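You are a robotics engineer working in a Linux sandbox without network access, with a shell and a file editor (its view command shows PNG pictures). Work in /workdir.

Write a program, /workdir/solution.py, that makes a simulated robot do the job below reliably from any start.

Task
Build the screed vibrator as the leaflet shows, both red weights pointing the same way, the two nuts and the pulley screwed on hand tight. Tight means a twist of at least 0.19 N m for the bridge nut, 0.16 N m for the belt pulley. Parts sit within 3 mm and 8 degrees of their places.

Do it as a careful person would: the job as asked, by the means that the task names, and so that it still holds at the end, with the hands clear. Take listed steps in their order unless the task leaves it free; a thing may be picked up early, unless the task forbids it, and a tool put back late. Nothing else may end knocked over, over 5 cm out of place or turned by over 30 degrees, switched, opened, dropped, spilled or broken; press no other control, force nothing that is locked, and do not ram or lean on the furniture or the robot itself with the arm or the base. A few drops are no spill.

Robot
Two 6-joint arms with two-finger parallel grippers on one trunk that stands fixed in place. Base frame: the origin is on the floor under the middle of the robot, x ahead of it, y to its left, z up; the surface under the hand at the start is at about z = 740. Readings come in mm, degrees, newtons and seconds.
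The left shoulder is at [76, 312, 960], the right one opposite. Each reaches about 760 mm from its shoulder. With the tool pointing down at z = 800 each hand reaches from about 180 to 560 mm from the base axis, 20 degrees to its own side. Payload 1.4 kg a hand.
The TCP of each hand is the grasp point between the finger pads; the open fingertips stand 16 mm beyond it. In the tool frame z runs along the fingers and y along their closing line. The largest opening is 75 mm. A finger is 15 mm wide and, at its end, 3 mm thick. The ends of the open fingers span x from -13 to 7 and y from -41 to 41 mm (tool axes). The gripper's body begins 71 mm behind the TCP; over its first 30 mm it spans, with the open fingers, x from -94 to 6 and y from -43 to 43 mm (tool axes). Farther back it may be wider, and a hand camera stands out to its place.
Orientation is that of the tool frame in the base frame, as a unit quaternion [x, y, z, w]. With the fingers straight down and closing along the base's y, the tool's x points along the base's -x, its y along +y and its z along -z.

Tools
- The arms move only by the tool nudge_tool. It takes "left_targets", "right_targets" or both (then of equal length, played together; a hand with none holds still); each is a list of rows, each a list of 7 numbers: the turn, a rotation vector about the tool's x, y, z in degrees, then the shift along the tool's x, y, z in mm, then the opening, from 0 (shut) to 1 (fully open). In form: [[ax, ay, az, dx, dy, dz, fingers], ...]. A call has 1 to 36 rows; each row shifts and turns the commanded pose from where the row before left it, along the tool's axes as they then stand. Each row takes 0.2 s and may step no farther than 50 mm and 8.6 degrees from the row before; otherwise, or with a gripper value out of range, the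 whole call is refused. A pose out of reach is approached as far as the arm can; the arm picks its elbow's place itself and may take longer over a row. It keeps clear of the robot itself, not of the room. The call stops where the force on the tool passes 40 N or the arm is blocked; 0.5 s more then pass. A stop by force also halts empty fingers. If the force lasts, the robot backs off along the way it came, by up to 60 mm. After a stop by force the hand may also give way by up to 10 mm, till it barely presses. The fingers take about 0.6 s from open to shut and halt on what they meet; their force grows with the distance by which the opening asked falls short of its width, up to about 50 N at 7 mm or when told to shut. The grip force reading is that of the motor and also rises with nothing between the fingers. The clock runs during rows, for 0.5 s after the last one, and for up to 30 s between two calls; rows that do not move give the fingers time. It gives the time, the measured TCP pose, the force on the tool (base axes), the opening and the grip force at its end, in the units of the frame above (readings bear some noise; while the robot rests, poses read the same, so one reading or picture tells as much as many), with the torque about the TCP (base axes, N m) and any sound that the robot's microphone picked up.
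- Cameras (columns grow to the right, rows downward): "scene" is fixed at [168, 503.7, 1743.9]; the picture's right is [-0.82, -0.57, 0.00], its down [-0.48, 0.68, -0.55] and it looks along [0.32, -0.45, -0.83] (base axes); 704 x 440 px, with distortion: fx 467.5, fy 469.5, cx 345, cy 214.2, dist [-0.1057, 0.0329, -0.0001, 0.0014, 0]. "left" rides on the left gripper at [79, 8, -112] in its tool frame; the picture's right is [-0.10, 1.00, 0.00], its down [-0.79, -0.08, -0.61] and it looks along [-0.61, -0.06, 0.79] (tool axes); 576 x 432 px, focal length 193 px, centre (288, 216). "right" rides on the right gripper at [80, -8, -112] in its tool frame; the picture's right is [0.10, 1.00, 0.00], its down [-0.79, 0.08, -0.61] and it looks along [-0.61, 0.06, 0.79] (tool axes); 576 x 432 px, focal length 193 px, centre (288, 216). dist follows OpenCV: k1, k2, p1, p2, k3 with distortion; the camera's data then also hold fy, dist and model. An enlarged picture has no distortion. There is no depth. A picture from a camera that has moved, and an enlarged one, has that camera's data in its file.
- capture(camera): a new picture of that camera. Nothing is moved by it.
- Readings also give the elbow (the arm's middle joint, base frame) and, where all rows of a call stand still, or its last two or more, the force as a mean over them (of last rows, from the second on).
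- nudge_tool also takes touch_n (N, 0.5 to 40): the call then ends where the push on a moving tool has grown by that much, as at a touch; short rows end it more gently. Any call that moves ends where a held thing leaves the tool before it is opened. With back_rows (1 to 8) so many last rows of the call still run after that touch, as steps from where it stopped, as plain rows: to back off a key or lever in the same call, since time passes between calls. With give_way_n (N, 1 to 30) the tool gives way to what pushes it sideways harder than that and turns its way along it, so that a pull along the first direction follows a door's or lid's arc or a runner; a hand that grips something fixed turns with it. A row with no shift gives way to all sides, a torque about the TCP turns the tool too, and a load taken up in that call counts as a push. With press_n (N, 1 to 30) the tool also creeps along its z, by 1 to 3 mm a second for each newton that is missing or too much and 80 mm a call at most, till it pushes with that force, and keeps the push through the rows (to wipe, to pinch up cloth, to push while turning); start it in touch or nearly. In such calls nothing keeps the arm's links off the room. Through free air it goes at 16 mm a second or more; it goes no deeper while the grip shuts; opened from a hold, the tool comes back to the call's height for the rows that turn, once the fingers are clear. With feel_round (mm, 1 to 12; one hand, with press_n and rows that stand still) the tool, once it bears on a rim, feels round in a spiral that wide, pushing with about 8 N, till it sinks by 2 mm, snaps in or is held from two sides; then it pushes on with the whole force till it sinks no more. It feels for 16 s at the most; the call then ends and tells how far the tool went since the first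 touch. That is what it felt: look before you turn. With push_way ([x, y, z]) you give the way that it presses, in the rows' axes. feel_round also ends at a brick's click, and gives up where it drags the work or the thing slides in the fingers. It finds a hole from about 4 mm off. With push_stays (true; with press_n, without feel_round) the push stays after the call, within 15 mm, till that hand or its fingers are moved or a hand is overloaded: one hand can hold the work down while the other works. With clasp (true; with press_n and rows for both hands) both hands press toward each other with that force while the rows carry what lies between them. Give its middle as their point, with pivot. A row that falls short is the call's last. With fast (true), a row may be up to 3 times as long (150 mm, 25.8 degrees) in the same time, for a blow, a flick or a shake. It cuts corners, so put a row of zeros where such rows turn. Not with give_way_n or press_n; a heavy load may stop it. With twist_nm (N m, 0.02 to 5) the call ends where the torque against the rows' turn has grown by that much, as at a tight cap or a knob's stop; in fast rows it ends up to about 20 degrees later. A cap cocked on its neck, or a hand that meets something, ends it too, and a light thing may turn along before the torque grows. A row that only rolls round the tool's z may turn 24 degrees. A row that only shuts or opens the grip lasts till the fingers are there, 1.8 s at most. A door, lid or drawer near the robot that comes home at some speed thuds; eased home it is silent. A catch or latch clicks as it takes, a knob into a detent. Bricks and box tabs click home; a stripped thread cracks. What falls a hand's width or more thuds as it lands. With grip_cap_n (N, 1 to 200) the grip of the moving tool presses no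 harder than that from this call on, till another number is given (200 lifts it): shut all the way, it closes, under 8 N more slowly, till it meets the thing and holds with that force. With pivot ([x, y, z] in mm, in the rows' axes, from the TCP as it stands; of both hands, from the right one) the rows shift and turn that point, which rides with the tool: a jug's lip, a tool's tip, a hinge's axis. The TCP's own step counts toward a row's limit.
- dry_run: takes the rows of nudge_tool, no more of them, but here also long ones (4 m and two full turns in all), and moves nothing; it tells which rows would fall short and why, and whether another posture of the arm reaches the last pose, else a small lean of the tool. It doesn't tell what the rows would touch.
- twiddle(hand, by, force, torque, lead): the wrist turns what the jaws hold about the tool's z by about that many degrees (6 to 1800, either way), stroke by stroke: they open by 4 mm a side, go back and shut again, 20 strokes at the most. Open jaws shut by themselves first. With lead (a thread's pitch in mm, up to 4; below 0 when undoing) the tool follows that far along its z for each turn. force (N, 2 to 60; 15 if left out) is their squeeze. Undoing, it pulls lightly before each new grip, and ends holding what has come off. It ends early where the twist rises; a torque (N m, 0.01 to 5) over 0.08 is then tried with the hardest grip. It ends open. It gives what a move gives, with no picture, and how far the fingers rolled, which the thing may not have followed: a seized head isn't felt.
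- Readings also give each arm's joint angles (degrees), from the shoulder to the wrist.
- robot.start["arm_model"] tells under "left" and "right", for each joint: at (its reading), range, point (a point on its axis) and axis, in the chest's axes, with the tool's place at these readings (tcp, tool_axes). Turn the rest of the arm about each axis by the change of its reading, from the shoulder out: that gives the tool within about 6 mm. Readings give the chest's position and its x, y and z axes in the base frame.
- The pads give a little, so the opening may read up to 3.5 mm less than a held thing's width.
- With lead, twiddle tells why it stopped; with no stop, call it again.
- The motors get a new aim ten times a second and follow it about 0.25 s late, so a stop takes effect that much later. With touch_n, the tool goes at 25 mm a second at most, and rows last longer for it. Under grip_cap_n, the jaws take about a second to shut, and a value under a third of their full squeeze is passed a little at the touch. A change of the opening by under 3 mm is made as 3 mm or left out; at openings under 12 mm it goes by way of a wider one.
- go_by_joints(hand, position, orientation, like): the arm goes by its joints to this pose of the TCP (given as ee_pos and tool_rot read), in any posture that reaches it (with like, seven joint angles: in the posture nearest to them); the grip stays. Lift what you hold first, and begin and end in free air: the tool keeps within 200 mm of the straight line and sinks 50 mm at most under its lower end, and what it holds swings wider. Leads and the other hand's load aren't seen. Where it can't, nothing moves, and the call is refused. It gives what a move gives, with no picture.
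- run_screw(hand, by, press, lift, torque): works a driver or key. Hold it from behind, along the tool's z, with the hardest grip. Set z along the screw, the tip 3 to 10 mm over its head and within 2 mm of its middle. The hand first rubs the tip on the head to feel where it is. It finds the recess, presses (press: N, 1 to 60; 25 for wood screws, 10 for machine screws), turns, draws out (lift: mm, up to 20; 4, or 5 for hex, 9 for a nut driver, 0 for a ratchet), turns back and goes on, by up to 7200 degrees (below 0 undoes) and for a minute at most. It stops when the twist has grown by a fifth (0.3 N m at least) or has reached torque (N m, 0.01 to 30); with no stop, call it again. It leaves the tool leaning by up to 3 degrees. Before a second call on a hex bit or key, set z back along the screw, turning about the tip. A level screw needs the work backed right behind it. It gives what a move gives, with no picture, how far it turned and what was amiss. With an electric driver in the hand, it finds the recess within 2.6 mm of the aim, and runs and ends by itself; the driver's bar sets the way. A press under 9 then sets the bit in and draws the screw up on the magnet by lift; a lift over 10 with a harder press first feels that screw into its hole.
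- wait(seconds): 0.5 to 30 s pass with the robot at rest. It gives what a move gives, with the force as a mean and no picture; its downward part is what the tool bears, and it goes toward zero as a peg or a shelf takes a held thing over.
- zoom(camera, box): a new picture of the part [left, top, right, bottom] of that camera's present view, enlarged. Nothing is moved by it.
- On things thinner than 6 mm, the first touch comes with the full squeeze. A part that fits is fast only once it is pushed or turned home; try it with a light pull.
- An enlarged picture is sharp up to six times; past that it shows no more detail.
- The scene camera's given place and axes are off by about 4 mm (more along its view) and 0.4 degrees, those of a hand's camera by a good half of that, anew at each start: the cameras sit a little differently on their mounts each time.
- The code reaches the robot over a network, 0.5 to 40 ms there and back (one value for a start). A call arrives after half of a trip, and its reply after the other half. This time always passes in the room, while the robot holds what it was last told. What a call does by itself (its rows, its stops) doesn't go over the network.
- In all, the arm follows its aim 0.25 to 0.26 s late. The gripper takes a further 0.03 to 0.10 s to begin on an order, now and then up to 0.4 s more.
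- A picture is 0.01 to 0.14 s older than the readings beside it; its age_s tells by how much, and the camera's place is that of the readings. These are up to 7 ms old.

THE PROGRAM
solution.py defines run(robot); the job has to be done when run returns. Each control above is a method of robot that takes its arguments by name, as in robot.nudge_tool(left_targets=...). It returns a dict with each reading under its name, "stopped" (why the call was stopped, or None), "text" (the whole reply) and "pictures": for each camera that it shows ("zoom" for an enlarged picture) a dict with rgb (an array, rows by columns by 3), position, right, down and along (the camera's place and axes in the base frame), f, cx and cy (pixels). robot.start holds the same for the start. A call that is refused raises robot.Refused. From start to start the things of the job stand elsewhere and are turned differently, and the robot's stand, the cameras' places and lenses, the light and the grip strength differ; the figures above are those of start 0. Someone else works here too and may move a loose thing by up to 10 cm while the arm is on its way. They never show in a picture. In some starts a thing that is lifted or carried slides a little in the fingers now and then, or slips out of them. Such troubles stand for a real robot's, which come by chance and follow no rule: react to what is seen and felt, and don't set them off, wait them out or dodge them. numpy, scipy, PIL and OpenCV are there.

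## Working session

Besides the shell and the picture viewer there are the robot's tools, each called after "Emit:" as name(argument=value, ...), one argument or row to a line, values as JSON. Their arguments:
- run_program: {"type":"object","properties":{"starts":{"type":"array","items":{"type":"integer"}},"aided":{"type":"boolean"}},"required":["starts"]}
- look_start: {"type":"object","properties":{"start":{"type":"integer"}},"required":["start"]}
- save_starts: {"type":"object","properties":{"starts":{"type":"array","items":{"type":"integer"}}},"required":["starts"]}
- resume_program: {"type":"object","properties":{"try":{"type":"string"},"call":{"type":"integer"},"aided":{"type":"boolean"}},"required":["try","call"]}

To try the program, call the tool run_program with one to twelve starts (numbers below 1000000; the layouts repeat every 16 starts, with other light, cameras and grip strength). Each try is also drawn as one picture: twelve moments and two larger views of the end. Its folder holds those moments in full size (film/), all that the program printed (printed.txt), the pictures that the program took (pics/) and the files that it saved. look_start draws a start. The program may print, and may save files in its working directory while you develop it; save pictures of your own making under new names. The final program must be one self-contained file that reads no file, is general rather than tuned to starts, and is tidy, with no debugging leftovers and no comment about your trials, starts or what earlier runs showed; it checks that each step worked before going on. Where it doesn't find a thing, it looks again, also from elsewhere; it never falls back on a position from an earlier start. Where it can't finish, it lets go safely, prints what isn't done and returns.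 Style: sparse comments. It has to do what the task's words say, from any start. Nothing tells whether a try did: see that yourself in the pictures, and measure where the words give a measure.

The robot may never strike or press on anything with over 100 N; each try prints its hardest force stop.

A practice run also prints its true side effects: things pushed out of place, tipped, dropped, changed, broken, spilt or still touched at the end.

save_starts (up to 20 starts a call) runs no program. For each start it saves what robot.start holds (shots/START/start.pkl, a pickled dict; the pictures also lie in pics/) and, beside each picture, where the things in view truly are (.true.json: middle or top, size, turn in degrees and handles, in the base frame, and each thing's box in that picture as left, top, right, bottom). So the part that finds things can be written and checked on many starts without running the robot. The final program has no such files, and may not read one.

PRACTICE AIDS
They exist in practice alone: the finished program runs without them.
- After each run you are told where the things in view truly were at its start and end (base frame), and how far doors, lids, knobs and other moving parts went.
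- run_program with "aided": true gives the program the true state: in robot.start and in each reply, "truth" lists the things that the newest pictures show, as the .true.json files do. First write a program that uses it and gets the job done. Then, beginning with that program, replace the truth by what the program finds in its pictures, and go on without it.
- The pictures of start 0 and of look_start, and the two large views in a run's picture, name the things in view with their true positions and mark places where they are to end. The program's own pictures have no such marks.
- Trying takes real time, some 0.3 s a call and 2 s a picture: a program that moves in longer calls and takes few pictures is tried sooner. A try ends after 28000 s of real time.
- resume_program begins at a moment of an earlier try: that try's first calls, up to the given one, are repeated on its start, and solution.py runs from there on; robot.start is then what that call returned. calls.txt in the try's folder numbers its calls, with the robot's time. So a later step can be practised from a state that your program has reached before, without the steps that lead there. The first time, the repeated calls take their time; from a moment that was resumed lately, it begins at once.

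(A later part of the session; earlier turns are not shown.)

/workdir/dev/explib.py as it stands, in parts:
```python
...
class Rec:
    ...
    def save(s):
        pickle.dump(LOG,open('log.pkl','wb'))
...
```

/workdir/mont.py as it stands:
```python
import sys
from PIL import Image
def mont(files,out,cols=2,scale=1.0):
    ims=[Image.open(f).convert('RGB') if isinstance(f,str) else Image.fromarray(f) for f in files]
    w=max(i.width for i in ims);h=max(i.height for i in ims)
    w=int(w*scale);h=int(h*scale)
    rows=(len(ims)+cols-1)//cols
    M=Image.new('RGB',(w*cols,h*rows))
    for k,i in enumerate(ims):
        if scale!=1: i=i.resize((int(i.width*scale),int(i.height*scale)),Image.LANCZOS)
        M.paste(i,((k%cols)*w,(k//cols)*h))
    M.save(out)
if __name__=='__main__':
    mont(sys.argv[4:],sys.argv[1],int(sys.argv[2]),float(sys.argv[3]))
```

View /workdir/v/a.png

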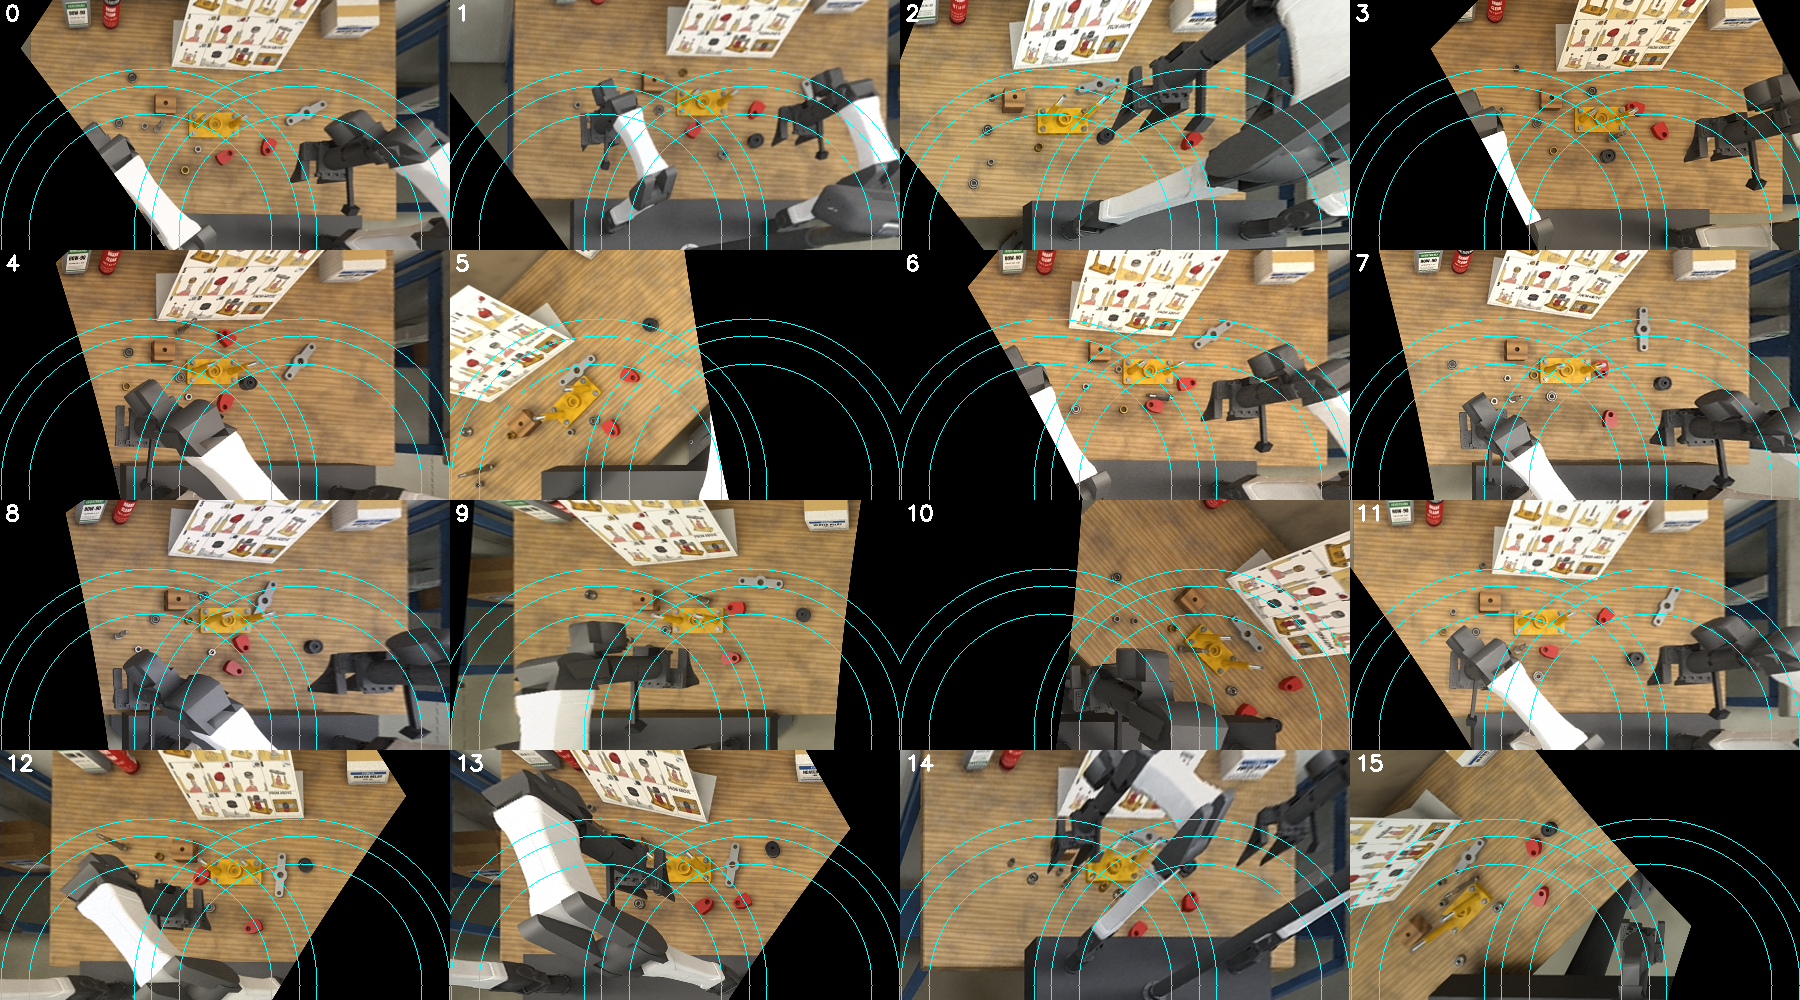

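```bash
cd /workdir
cat > dev/kin.py <<'EOF'
import numpy as np
from scipy.spatial.transform import Rotation as Rot
SIDE={'left':1,'right':-1}
def rx(d):
    c,s=np.cos(np.radians(d)),np.sin(np.radians(d)); return np.array([[1,0,0],[0,c,-s],[0,s,c]])
def ry(d):
    c,s=np.cos(np.radians(d)),np.sin(np.radians(d)); return np.array([[c,0,s],[0,1,0],[-s,0,c]])
def rz(d):
    c,s=np.cos(np.radians(d)),np.sin(np.radians(d)); return np.array([[c,-s,0],[s,c,0],[0,0,1]])
def frame(R=np.eye(3),p=(0,0,0)):
    T=np.eye(4);T[:3,:3]=R;T[:3,3]=p;return T
def inv(T): return frame(T[:3,:3].T,-T[:3,:3].T@T[:3,3])
def rotvec(R): return Rot.from_matrix(R[:3,:3]).as_rotvec(degrees=True)
def rot(v): return Rot.from_rotvec(v,degrees=True).as_matrix()
def links(h,a):
    T1=frame(rz(a[0]),(60,300*SIDE[h],960))
    T2=T1@frame(ry(a[1]),(20,0,0)); T3=T2@frame(ry(a[2]),(0,0,264)); T4=T3@frame(ry(a[3]),(-60,0,245))
    T5=T4@frame(rx(a[4]),(0,0,74)); T6=T5@frame(rz(a[5]))
    return T1,T2,T3,T4,T5,T6,T6@frame(p=(44,0,166.4))
def fk(h,a): return links(h,a)[-1]
def limits(h):
    return np.array([(-173,148) if h=='left' else (-148,173),(-88,118),(2,175),(-88,88),(-88,88),(-118,118)],float)
def ik(h,T):
    w=T[:3,3]-44*T[:3,0]-166.4*T[:3,2]-(60,300*SIDE[h],960)
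    a1=np.degrees(np.arctan2(w[1],w[0]))
    ph,a5,a6=Rot.from_matrix(rz(-a1)@T[:3,:3]).as_euler('YXZ',degrees=True); ph%=360
    r=np.hypot(w[0],w[1])-20-74*np.sin(np.radians(ph)); z=w[2]-74*np.cos(np.radians(ph))
    L=np.hypot(60,245); c=(r*r+z*z-264**2-L*L)/(2*264*L)
    if abs(c)>1: return None
    e=np.arccos(c); a2=np.degrees(np.arctan2(r,z)-np.arctan2(L*np.sin(e),264+L*np.cos(e)))
    a3=np.degrees(e+np.arctan2(60,245))
    return np.array([a1,a2,a3,ph-a2-a3,a5,a6])
def ok(h,a,m=2): return a is not None and (a>limits(h)[:,0]+m).all() and (a<limits(h)[:,1]-m).all()
def joints(r,h):
    q=r[h+'_joint angles'];s=-SIDE[h]
    return np.array([s*q[0],q[1],q[3],q[4],s*(q[5]-90),s*q[6]])
def tcp(r,h): return frame(Rot.from_quat(r[h+'_tool_rot']).as_matrix(),r[h+'_ee_pos'])
def tool(p,head,tilt,roll=0): return frame(rz(head)@ry(180-tilt)@rx(roll),p)
def rows_of(T0,Ts,g):
    out=[]
    for T in Ts:
        D=inv(T0)@T; out.append([float(x) for x in (*rotvec(D),*D[:3,3],g)]); T0=T
    return out
def jpath(h,a0,a1,step=35,turn=7):
    for n in range(1,200):
        Ts=[fk(h,a0+(a1-a0)*i/n) for i in range(n+1)]
        r=np.array(rows_of(Ts[0],Ts[1:],0))
        if np.linalg.norm(r[:,:3],axis=1).max()<turn and np.linalg.norm(r[:,3:6],axis=1).max()<step: return Ts[1:]
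class Arm:
    def __init__(s,R,h):
        s.R=R;s.h=h;s.cmd=tcp(R.start,h);s.g=1
    def play(s,Ts,**k):
        for i in range(0,len(Ts),36):
            r=s.R.nudge_tool(**{s.h+'_targets':rows_of(s.cmd,Ts[i:i+36],s.g)},**k)
            s.cmd=Ts[i:i+36][-1]
            ex=[l for l in r['text'].split('\n') if not l.startswith(('left_','right_','chest','clock')) and 'joints allow' not in l]
            if ex: print('   ',ex)
            if r['stopped'] or 'out of reach' in r['text']:
                s.cmd=tcp(r,s.h); break
        return r
    def go(s,T,**k):
        a=ik(s.h,T); assert ok(s.h,a,0),a
        return s.play(jpath(s.h,ik(s.h,s.cmd),a),**k)
    def line(s,T,step=10,**k):
        D=inv(s.cmd)@T; v=rotvec(D); n=int(max(1,np.ceil(np.linalg.norm(D[:3,3])/step),np.ceil(np.linalg.norm(v)/7)))
        return s.play([s.cmd@frame(rot(v*i/n),D[:3,3]*i/n) for i in range(1,n+1)],**k)
    def now(s): return tcp(s.R.last,s.h)
    def look(s,P,size):
        T=s.now(); sd=SIDE[s.h]
        C=T@frame(np.array([[-.1*sd,1,0],[-.79,-.08*sd,-.61],[-.61,-.06*sd,.79]]).T,(79.5,8*sd,-112))
        X=inv(C)@np.r_[P,1]; u=288+193.4*X[0]/X[2]; v=216+193.4*X[1]/X[2]; w=min(280,max(48,193.4*size/X[2])); hh=w*.75
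        u=np.clip(u,w,576-w);v=np.clip(v,hh,432-hh)
        return s.R.zoom(camera=s.h,box=[int(u-w),int(v-hh),int(u+w),int(v+hh)])
EOF
cat > dev/e2.py <<'EOF'
def run(robot):
    R=Rec(robot); rng=np.random.default_rng(1)
    B=np.array([520,50,770.])
    for h in ('left','right'):
        A=Arm(R,h); home=A.cmd.copy(); n=0
        az=np.degrees(np.arctan2(B[1]-300*SIDE[h],B[0]-60))
        while n<22:
            p=B+[rng.uniform(-90,70),rng.uniform(-90,90),rng.uniform(130,230)]
            T=tool(p,az+rng.uniform(-70,70),rng.uniform(0,40),rng.uniform(-15,15))
            C=T@[80,0,-112,1]; d=T[:3,:3].T@(B-C[:3]); ang=np.degrees(np.arctan2(-d[0],d[2]))
            if not ok(h,ik(h,T),4) or not(-2<ang<26) or abs(d[1]/d[2])>.6: continue
            n+=1; r=A.go(T); r=R.wait(seconds=.5)
            print(h,n,ik(h,T),joints(r,h)-ik(h,T),ik(h,tcp(r,h))-joints(r,h))
            A.look(B,150)
            if n<3: R.capture(camera=h)
        A.go(home)
    R.save()
EOF
cat dev/explib.py dev/kin.py dev/e2.py > solution.py
```

```text
(no output)
```

Emit:
run_program(
  starts=[0],
)

```text
start 0: the program ran to its end; ended at 136 s after 138 calls; force stops 0; side effects: none; picture: runs/004_start0/film.png
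truly, at the start (base frame, mm): sealed bearing middle [527.0, 433.0, 746.0], turned -153.0 degrees; vibrator shaft middle [502.0, 280.0, 791.0], turned -90.0 degrees; eccentric weight middle [395.0, 4.0, 749.0], turned -145.0 degrees; brass spacer middle [337.0, 166.0, 746.0], turned -17.0 degrees; eccentric weight middle [433.0, -167.0, 749.0], turned 69.0 degrees; sealed bearing middle [712.0, 381.0, 746.0], turned 69.0 degrees; bearing bridge middle [572.0, -321.0, 747.0], turned 118.0 degrees; bridge nut middle [421.0, 115.0, 746.0], turned 77.0 degrees; bridge nut middle [514.0, 329.0, 746.0], turned 152.0 degrees; belt pulley middle [401.0, -424.0, 750.0], turned -50.0 degrees
truly, at the end (base frame, mm): sealed bearing middle [527.0, 433.0, 746.0], turned -153.0 degrees; vibrator shaft middle [502.0, 280.0, 791.0], turned -90.0 degrees; eccentric weight middle [395.0, 4.0, 749.0], turned -145.0 degrees; brass spacer middle [337.0, 166.0, 746.0], turned -17.0 degrees; eccentric weight middle [433.0, -167.0, 749.0], turned 69.0 degrees; sealed bearing middle [712.0, 381.0, 746.0], turned 69.0 degrees; bearing bridge middle [572.0, -321.0, 747.0], turned 118.0 degrees; bridge nut middle [421.0, 115.0, 746.0], turned 77.0 degrees; bridge nut middle [514.0, 329.0, 746.0], turned 152.0 degrees; belt pulley middle [401.0, -424.0, 750.0], turned -50.0 degrees
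.  ]
right 3 [ 36.61  46.23  55.79  56.8  -14.25  -8.06] [-0.11 -0.23 -0.19  0.1  -0.35 -0.34] [ 0.01  0.01  0.02 -0.02 -0.01 -0.01]
right 4 [41.84 43.95 54.91 66.64 11.5   0.09] [-0.14  0.25 -0.11 -0.44 -0.3  -0.49] [-0.02 -0.01  0.08 -0.07 -0.05 -0.02]
right 5 [38.78 55.67 25.28 74.36 13.13 24.1 ] [ 0.12 -0.87  2.52 -1.16 -0.23 -0.2 ] [ 0.01 -0.11  0.2  -0.12 -0.03 -0.06]
right 6 [41.29 47.23 44.61 64.77  5.18 11.87] [-0.19 -0.83  1.29 -0.87  0.12  0.13] [-0.02  0.05 -0.   -0.01 -0.09 -0.06]
right 7 [37.4  56.8  24.09 81.45 18.6  18.05] [-0.   -1.1   1.81 -1.15 -0.2  -0.45] [-0.02 -0.01 -0.03 -0.   -0.01  0.07]
right 8 [45.98 43.79 63.77 42.58 18.47  6.16] [-0.18  0.31 -0.67  0.12  0.03  0.34] [-0.02 -0.1   0.12 -0.09 -0.02  0.01]
right 9 [42.87 47.57 48.29 59.97  3.98 -0.5 ] [ 0.03 -1.17  1.91 -1.37  0.12  0.2 ] [ 0.03 -0.12  0.14 -0.08 -0.06 -0.06]
right 10 [37.81 44.52 44.95 61.98  8.84 22.66] [ 0.09  0.68 -0.15  0.02 -0.04 -0.26] [ 0.02  0.02 -0.12  0.08 -0.01  0.03]
right 11 [ 43.55  46.38  36.39  78.47   0.29 -33.09] [-0.25 -0.48  0.61 -0.37  0.21  0.09] [-0.    0.2  -0.31  0.21  0.05 -0.04]
right 12 [ 44.72  35.56  62.23  52.01  -2.71 -25.1 ] [-0.22  0.34 -0.73  0.59  0.31 -0.2 ] [ 0.03 -0.    0.   -0.02  0.03  0.02]
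right 13 [27.95 54.3  38.   70.74 -3.2  29.41] [-0.05  0.1  -1.1   0.76 -0.   -0.61] [ 0.04 -0.11  0.25 -0.25 -0.04 -0.02]
right 14 [44.97 57.02 40.3  53.56 26.25 32.49] [-0.07 -0.32  0.4  -0.16 -0.35 -0.09] [-0.03  0.02  0.1  -0.11 -0.05 -0.07]
right 15 [35.93 50.83 52.59 41.74  3.6  13.67] [ 0.07  0.27  0.51 -0.54  0.4   0.33] [ 0.01  0.06 -0.03  0.05  0.02 -0.  ]
right 16 [38.79 52.15 44.34 53.55 -9.66 -5.62] [-0.29 -0.45  0.46 -0.45  0.06  0.12] [-0.    0.09 -0.24  0.24  0.07  0.06]
right 17 [ 30.43  23.84  85.75  32.11 -12.79 -19.27] [-0.13  0.36  0.25 -0.11 -0.01 -0.03] [-0.02 -0.01 -0.    0.04 -0.04 -0.01]
right 18 [45.4  54.44 40.44 49.86 13.77 35.63] [-0.1  -0.44  0.46 -0.46 -0.47 -0.33] [-0.03  0.02  0.01  0.01 -0.06  0.  ]
right 19 [ 34.5   38.24  56.13  66.32 -17.05 -44.95] [ 0.    0.86 -0.83  0.28  0.05  0.15] [-0.    0.09 -0.16  0.16  0.05 -0.13]
right 20 [ 37.34  55.75  31.28  75.89 -20.64 -43.4 ] [-0.04  0.05  0.22 -0.29  0.24 -0.2 ] [-0.02  0.05 -0.13  0.04  0.09  0.05]
right 21 [ 29.55  65.04  22.45  66.89 -11.64 -51.46] [ 0.05  2.76 -3.95  3.11 -0.16  0.26] [-0.04 -1.19  2.35 -1.2  -0.09 -0.06]
right 22 [37.53 46.29 37.82 80.18 16.29 23.42] [-0.23 -0.19  0.28 -0.68 -0.39 -0.42] [-0.04 -0.03  0.08 -0.03  0.    0.02]
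```

```bash
cd /workdir; d=$(ls -d runs/* | tail -1); echo $d; cut -c1-200 $d/printed.txt | head -30; python3 mont.py v/a.png 4 0.8 $(ls $d/pics/0*[1-9]_*.png | head -12)
```

```text
runs/004_start0
left 1 [-20.27  55.64  36.47  82.47 -11.48 -54.27] [ 0.07 -1.04  1.53 -0.77  0.18  0.27] [-0.02  0.05 -0.08 -0.03  0.04  0.06]
left 2 [-34.53  56.38  26.83  70.42  -7.54 -40.25] [ 0.03 -0.88  1.77 -0.52 -0.06 -0.45] [ 0.01  0.07 -0.15  0.09  0.05  0.05]
left 3 [-27.7   45.21  49.33  83.06  27.52  63.92] [-0.3   0.19  0.37 -0.16 -0.42 -0.12] [ 0.04  0.02 -0.1   0.1   0.03 -0.07]
left 4 [-21.63  36.36  58.96  73.32   3.41 -33.03] [-0.27  0.34  0.24 -0.02 -0.11  0.13] [ 0.02 -0.09  0.05 -0.03 -0.01 -0.01]
left 5 [-18.06  42.82  51.5   57.31  15.05  39.88] [-0.24 -0.62  0.6  -0.11 -0.35  0.02] [ 0.07  0.1  -0.16  0.17 -0.02 -0.03]
left 6 [-33.48  28.59  78.74  52.32 -16.91 -33.92] [ 0.08  0.21  0.36 -0.12  0.11 -0.08] [-0.07 -0.   -0.01 -0.05 -0.11 -0.12]
left 7 [-22.91  53.38  27.76  80.87   3.7   23.3 ] [-0.09 -0.28  0.14 -0.17 -0.1  -0.1 ] [ 0.02  0.28 -0.47  0.3  -0.09 -0.06]
left 8 [-37.55  58.69  27.63  82.35   5.84  16.67] [ 0.05 -0.29 -0.13  0.05 -0.24 -0.07] [-0.02  0.31 -0.65  0.35  0.1   0.08]
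left 9 [-27.84  55.4   34.41  79.57 -20.98 -36.93] [ 0.04 -0.2   0.79 -0.47  0.38  0.33] [-0.03  0.07 -0.15  0.11 -0.02  0.03]
left 10 [-30.93  35.01  72.54  51.57  -2.45 -47.76] [ 0.23  0.29  0.26 -0.27 -0.15  0.36] [ 0.   -0.07  0.1  -0.08  0.06 -0.01]
left 11 [-21.25  21.58  80.75  52.98   8.05  24.33] [-0.15  0.02  0.45 -0.38 -0.35 -0.13] [ 0.01  0.03 -0.03  0.01  0.08  0.01]
left 12 [-32.64  27.77  93.92  19.77  -8.45  -2.53] [-0.06 -0.37  0.18 -0.27  0.25  0.03] [-0.01 -0.    0.1  -0.11 -0.05  0.02]
left 13 [-25.61  43.63  61.22  60.39   1.97  10.01] [-0.19 -0.43  0.48 -0.29 -0.27 -0.11] [ 0.02 -0.   -0.03  0.05  0.04 -0.06]
left 14 [-35.61  30.48  74.04  44.51   7.64   7.4 ] [ 0.01  0.42  0.06  0.09 -0.34  0.1 ] [ 0.03  0.12 -0.16  0.15  0.02 -0.01]
left 15 [-23.91  21.96  84.15  54.25  -8.72 -31.59] [ 0.11  0.04  0.55 -0.75  0.22  0.29] [-0.04 -0.12  0.16 -0.09  0.01 -0.04]
left 16 [-34.91  40.69  64.04  54.94   9.9  -11.16] [ 0.21 -0.89  1.16 -0.54 -0.1  -0.04] [-0.01 -0.02  0.03 -0.09 -0.    0.05]
left 17 [-36.94  56.26  36.87  79.91 -10.49 -22.36] [ 0.14 -0.46  1.23 -0.71  0.39  0.26] [-0.01 -0.07  0.13 -0.12 -0.03 -0.  ]
left 18 [-26.35  36.44  77.62  33.63  -9.81 -34.49] [-0.25  0.46 -0.22  0.17  0.01  0.19] [ 0.06 -0.08  0.19 -0.16  0.01  0.03]
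left 19 [-29.4   44.05  48.59  70.35   2.06  -0.7 ] [ 0.1  -0.35  0.51 -0.45 -0.36 -0.1 ] [ 0.01 -0.06  0.07 -0.09  0.06 -0.07]
left 20 [-36.29  47.46  44.3   69.18  -2.34 -10.28] [ 0.09 -0.56  0.7  -0.38  0.34  0.28] [ 0.02  0.    0.08 -0.04 -0.1  -0.03]
left 21 [-29.3   41.98  58.23  73.95 -20.62 -58.56] [-0.4  -0.08  0.97 -0.55  0.02 -0.04] [ 0.03  0.09 -0.26  0.25 -0.05 -0.05]
left 22 [-37.52  45.91  50.27  72.   -21.2  -26.46] [ 0.12 -0.51  0.83 -0.3   0.1  -0.24] [ 0.02  0.12 -0.18  0.17 -0.11 -0.03]
right 1 [35.67 55.48 20.18 77.07  6.47 39.98] [ 0.13 -0.18 -1.28  0.63 -0.27  0.12] [ 0.   -0.02  0.09  0.02  0.02 -0.05]
right 2 [ 30.01  41.78  45.85  72.82 -32.   -37.54] [ 0.19  0.42  0.15 -0.02  0.4   0.04] [-0.01 -0.1   0.12 -0.07 -0.02 -0.  ]
right 3 [ 36.61  46.23  55.79  56.8  -14.25  -8.06] [-0.11 -0.23 -0.19  0.1  -0.35 -0.34] [ 0.01  0.01  0.02 -0.02 -0.01 -0.01]
right 4 [41.84 43.95 54.91 66.64 11.5   0.09] [-0.14  0.25 -0.11 -0.44 -0.3  -0.49] [-0.02 -0.01  0.08 -0.07 -0.05 -0.02]
right 5 [38.78 55.67 25.28 74.36 13.13 24.1 ] [ 0.12 -0.87  2.52 -1.16 -0.23 -0.2 ] [ 0.01 -0.11  0.2  -0.12 -0.03 -0.06]
right 6 [41.29 47.23 44.61 64.77  5.18 11.87] [-0.19 -0.83  1.29 -0.87  0.12  0.13] [-0.02  0.05 -0.   -0.01 -0.09 -0.06]
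right 7 [37.4  56.8  24.09 81.45 18.6  18.05] [-0.   -1.1   1.81 -1.15 -0.2  -0.45] [-0.02 -0.01 -0.03 -0.   -0.01  0.07]
right 8 [45.98 43.79 63.77 42.58 18.47  6.16] [-0.18  0.31 -0.67  0.12  0.03  0.34] [-0.02 -0.1   0.12 -0.09 -0.02  0.01]
```

View /workdir/v/a.png

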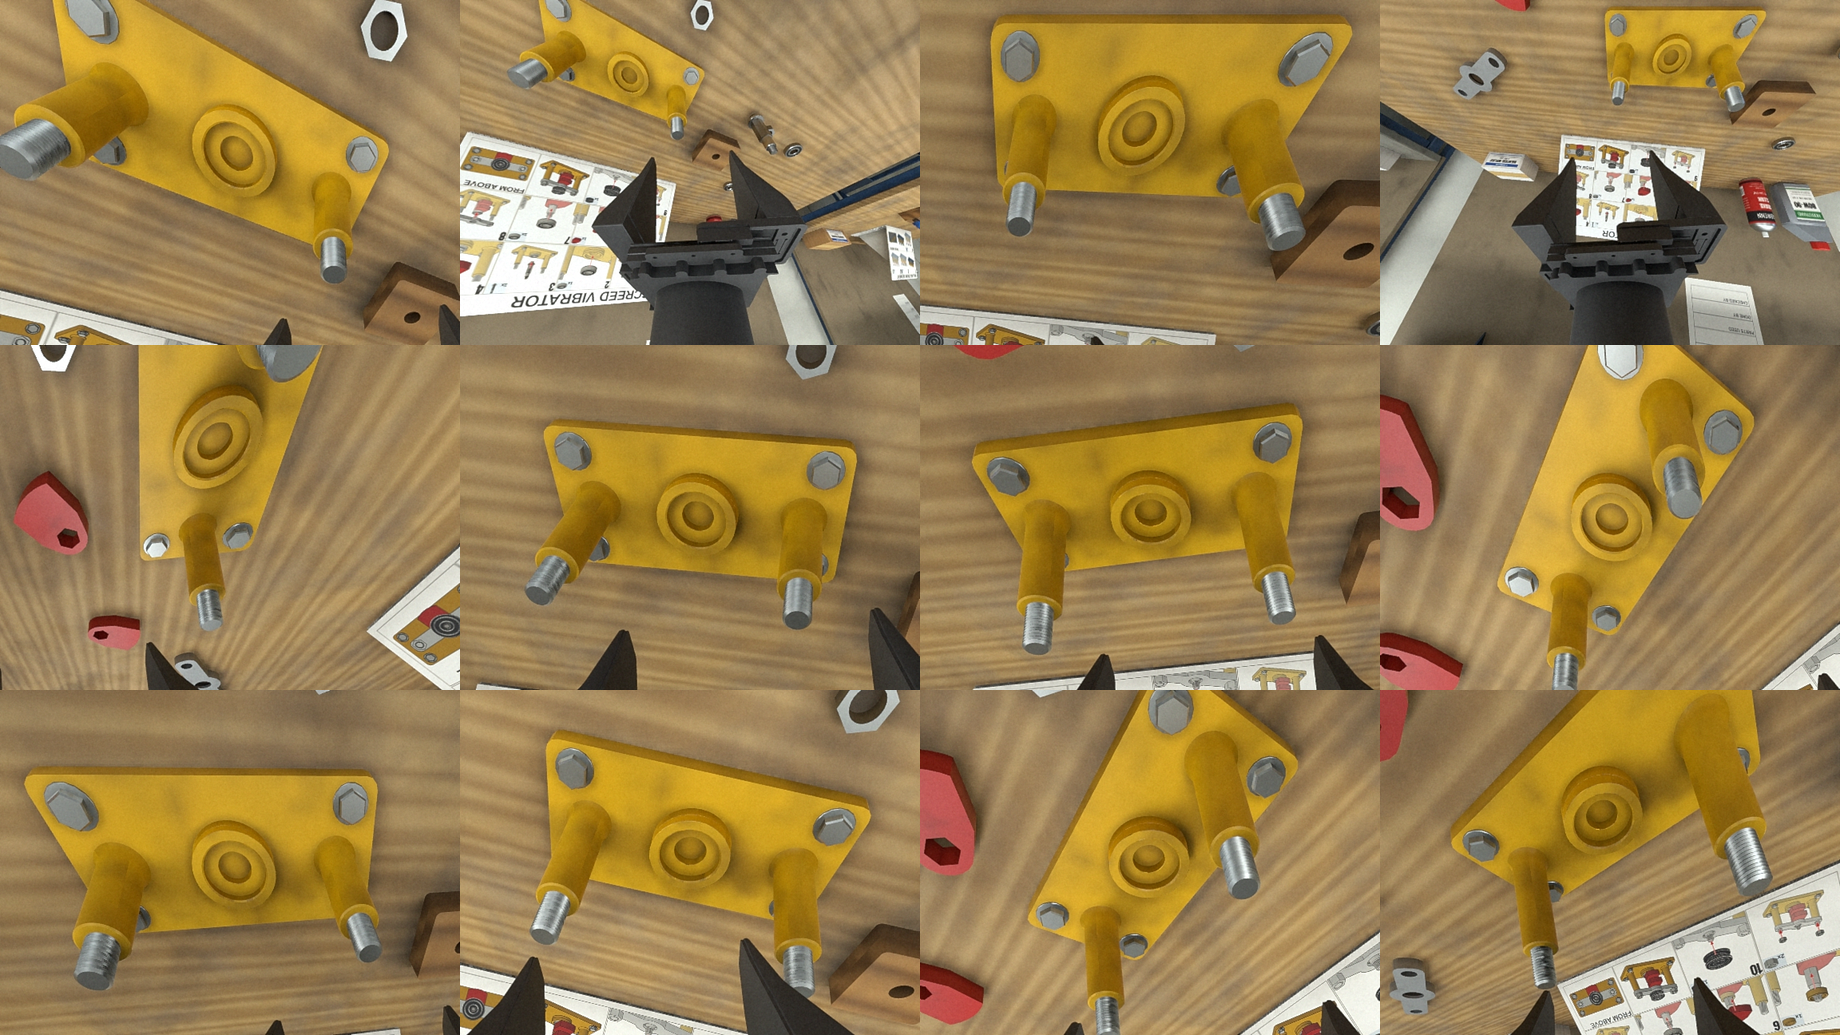

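```bash
cd /workdir; python3 - <<'EOF'
import json,numpy as np
np.set_printoptions(precision=1,suppress=True)
c=json.load(open('runs/001_start0/pics/006_zoom.json'));print(c)
def ray(u,v): return np.array(c['along'])+np.array(c['right'])*(u-c['cx'])/c['f']+np.array(c['down'])*(v-c['cy'])/c['f']
def bp(u,v,z): d=ray(u,v);p=np.array(c['position']);return p+d*(z-p[2])/d[2]
for p in [(358,82),(501,163),(297,428),(151,324),(363,112),(464,172),(190,318),(293,385),(404,158),(253,342)]: print(p,bp(*p,750))
for z in (820,830,840,850,860): print(z,bp(406,46,z),bp(242,239,z),bp(406,78,z),bp(245,268,z))
for z in (755,760,765): print(z,bp(330,231,z),np.linalg.norm(bp(281,231,z)-bp(379,231,z)),np.linalg.norm(bp(292,231,z)-bp(368,231,z)),np.linalg.norm(bp(311,238,z)-bp(350,238,z)))
print(np.linalg.norm(bp(383,78,830)-bp(429,78,830)),np.linalg.norm(bp(391,50,850)-bp(421,50,850)),np.linalg.norm(bp(443,172,750)-bp(486,172,750)),np.linalg.norm(bp(377,158,750)-bp(431,158,750)))
EOF
python3 -c "
from PIL import Image
Image.open('runs/004_start0/pics/003_zoom.png').resize((1728,1296),Image.BICUBIC).save('v/a.png')"; ls runs/004_start0/pics | head -20
```

```text
{'position': [168.0, 503.7, 1743.9], 'right': [-0.8205, -0.5716, 0.0], 'down': [-0.4766, 0.6841, -0.5521], 'along': [0.3156, -0.453, -0.8338], 'f': 2064.4, 'cx': 352.1, 'cy': 106.6, 'age_s': 0.075}
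(358, 82) [551.2 -52.3 750. ]
(501, 163) [453.  -53.1 750. ]
(297, 428) [452.5 145.8 750. ]
(151, 324) [552.8 141.2 750. ]
(363, 112) [536.9 -36.8 750. ]
(464, 172) [466.9 -36.1 750. ]
(190, 318) [537.7 126.3 750. ]
(293, 385) [468.7 126.8 750. ]
(404, 158) [500.  -24.4 750. ]
(253, 342) [501.2 118.5 750. ]
820 [516.2 -47.8 820. ] [517.5 101.2 820. ] [504.4 -30.2 820. ] [506.1 114.  820. ]
830 [512.5 -41.8 830. ] [513.7 105.6 830. ] [500.7 -24.4 830. ] [502.4 118.3 830. ]
840 [508.7 -35.8 840. ] [509.9 109.9 840. ] [497.1 -18.6 840. ] [498.8 122.5 840. ]
850 [504.9 -29.9 850. ] [506.1 114.3 850. ] [493.4 -12.9 850. ] [495.1 126.7 850. ]
860 [501.2 -23.9 860. ] [502.3 118.7 860. ] [489.8  -7.1 860. ] [491.4 130.9 860. ]
755 [505.2  41.  755. ] 54.14012057766757 41.98621595819119 21.499139893537816
760 [503.5  43.4 760. ] 53.86638147069181 41.77392848747525 21.390437598596332
765 [501.8  45.7 765. ] 53.592642363716074 41.561641016759395 21.28173530365478
24.648559242383513 15.867175970035065 24.318006512261043 30.673801157646135
000_left.json
000_left.png
000_right.json
000_right.png
000_scene.json
000_scene.png
003_zoom.json
003_zoom.png
004_left.json
004_left.png
008_zoom.json
008_zoom.png
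009_left.json
009_left.png
013_zoom.json
013_zoom.png
016_zoom.json
016_zoom.png
020_zoom.json
020_zoom.png
```

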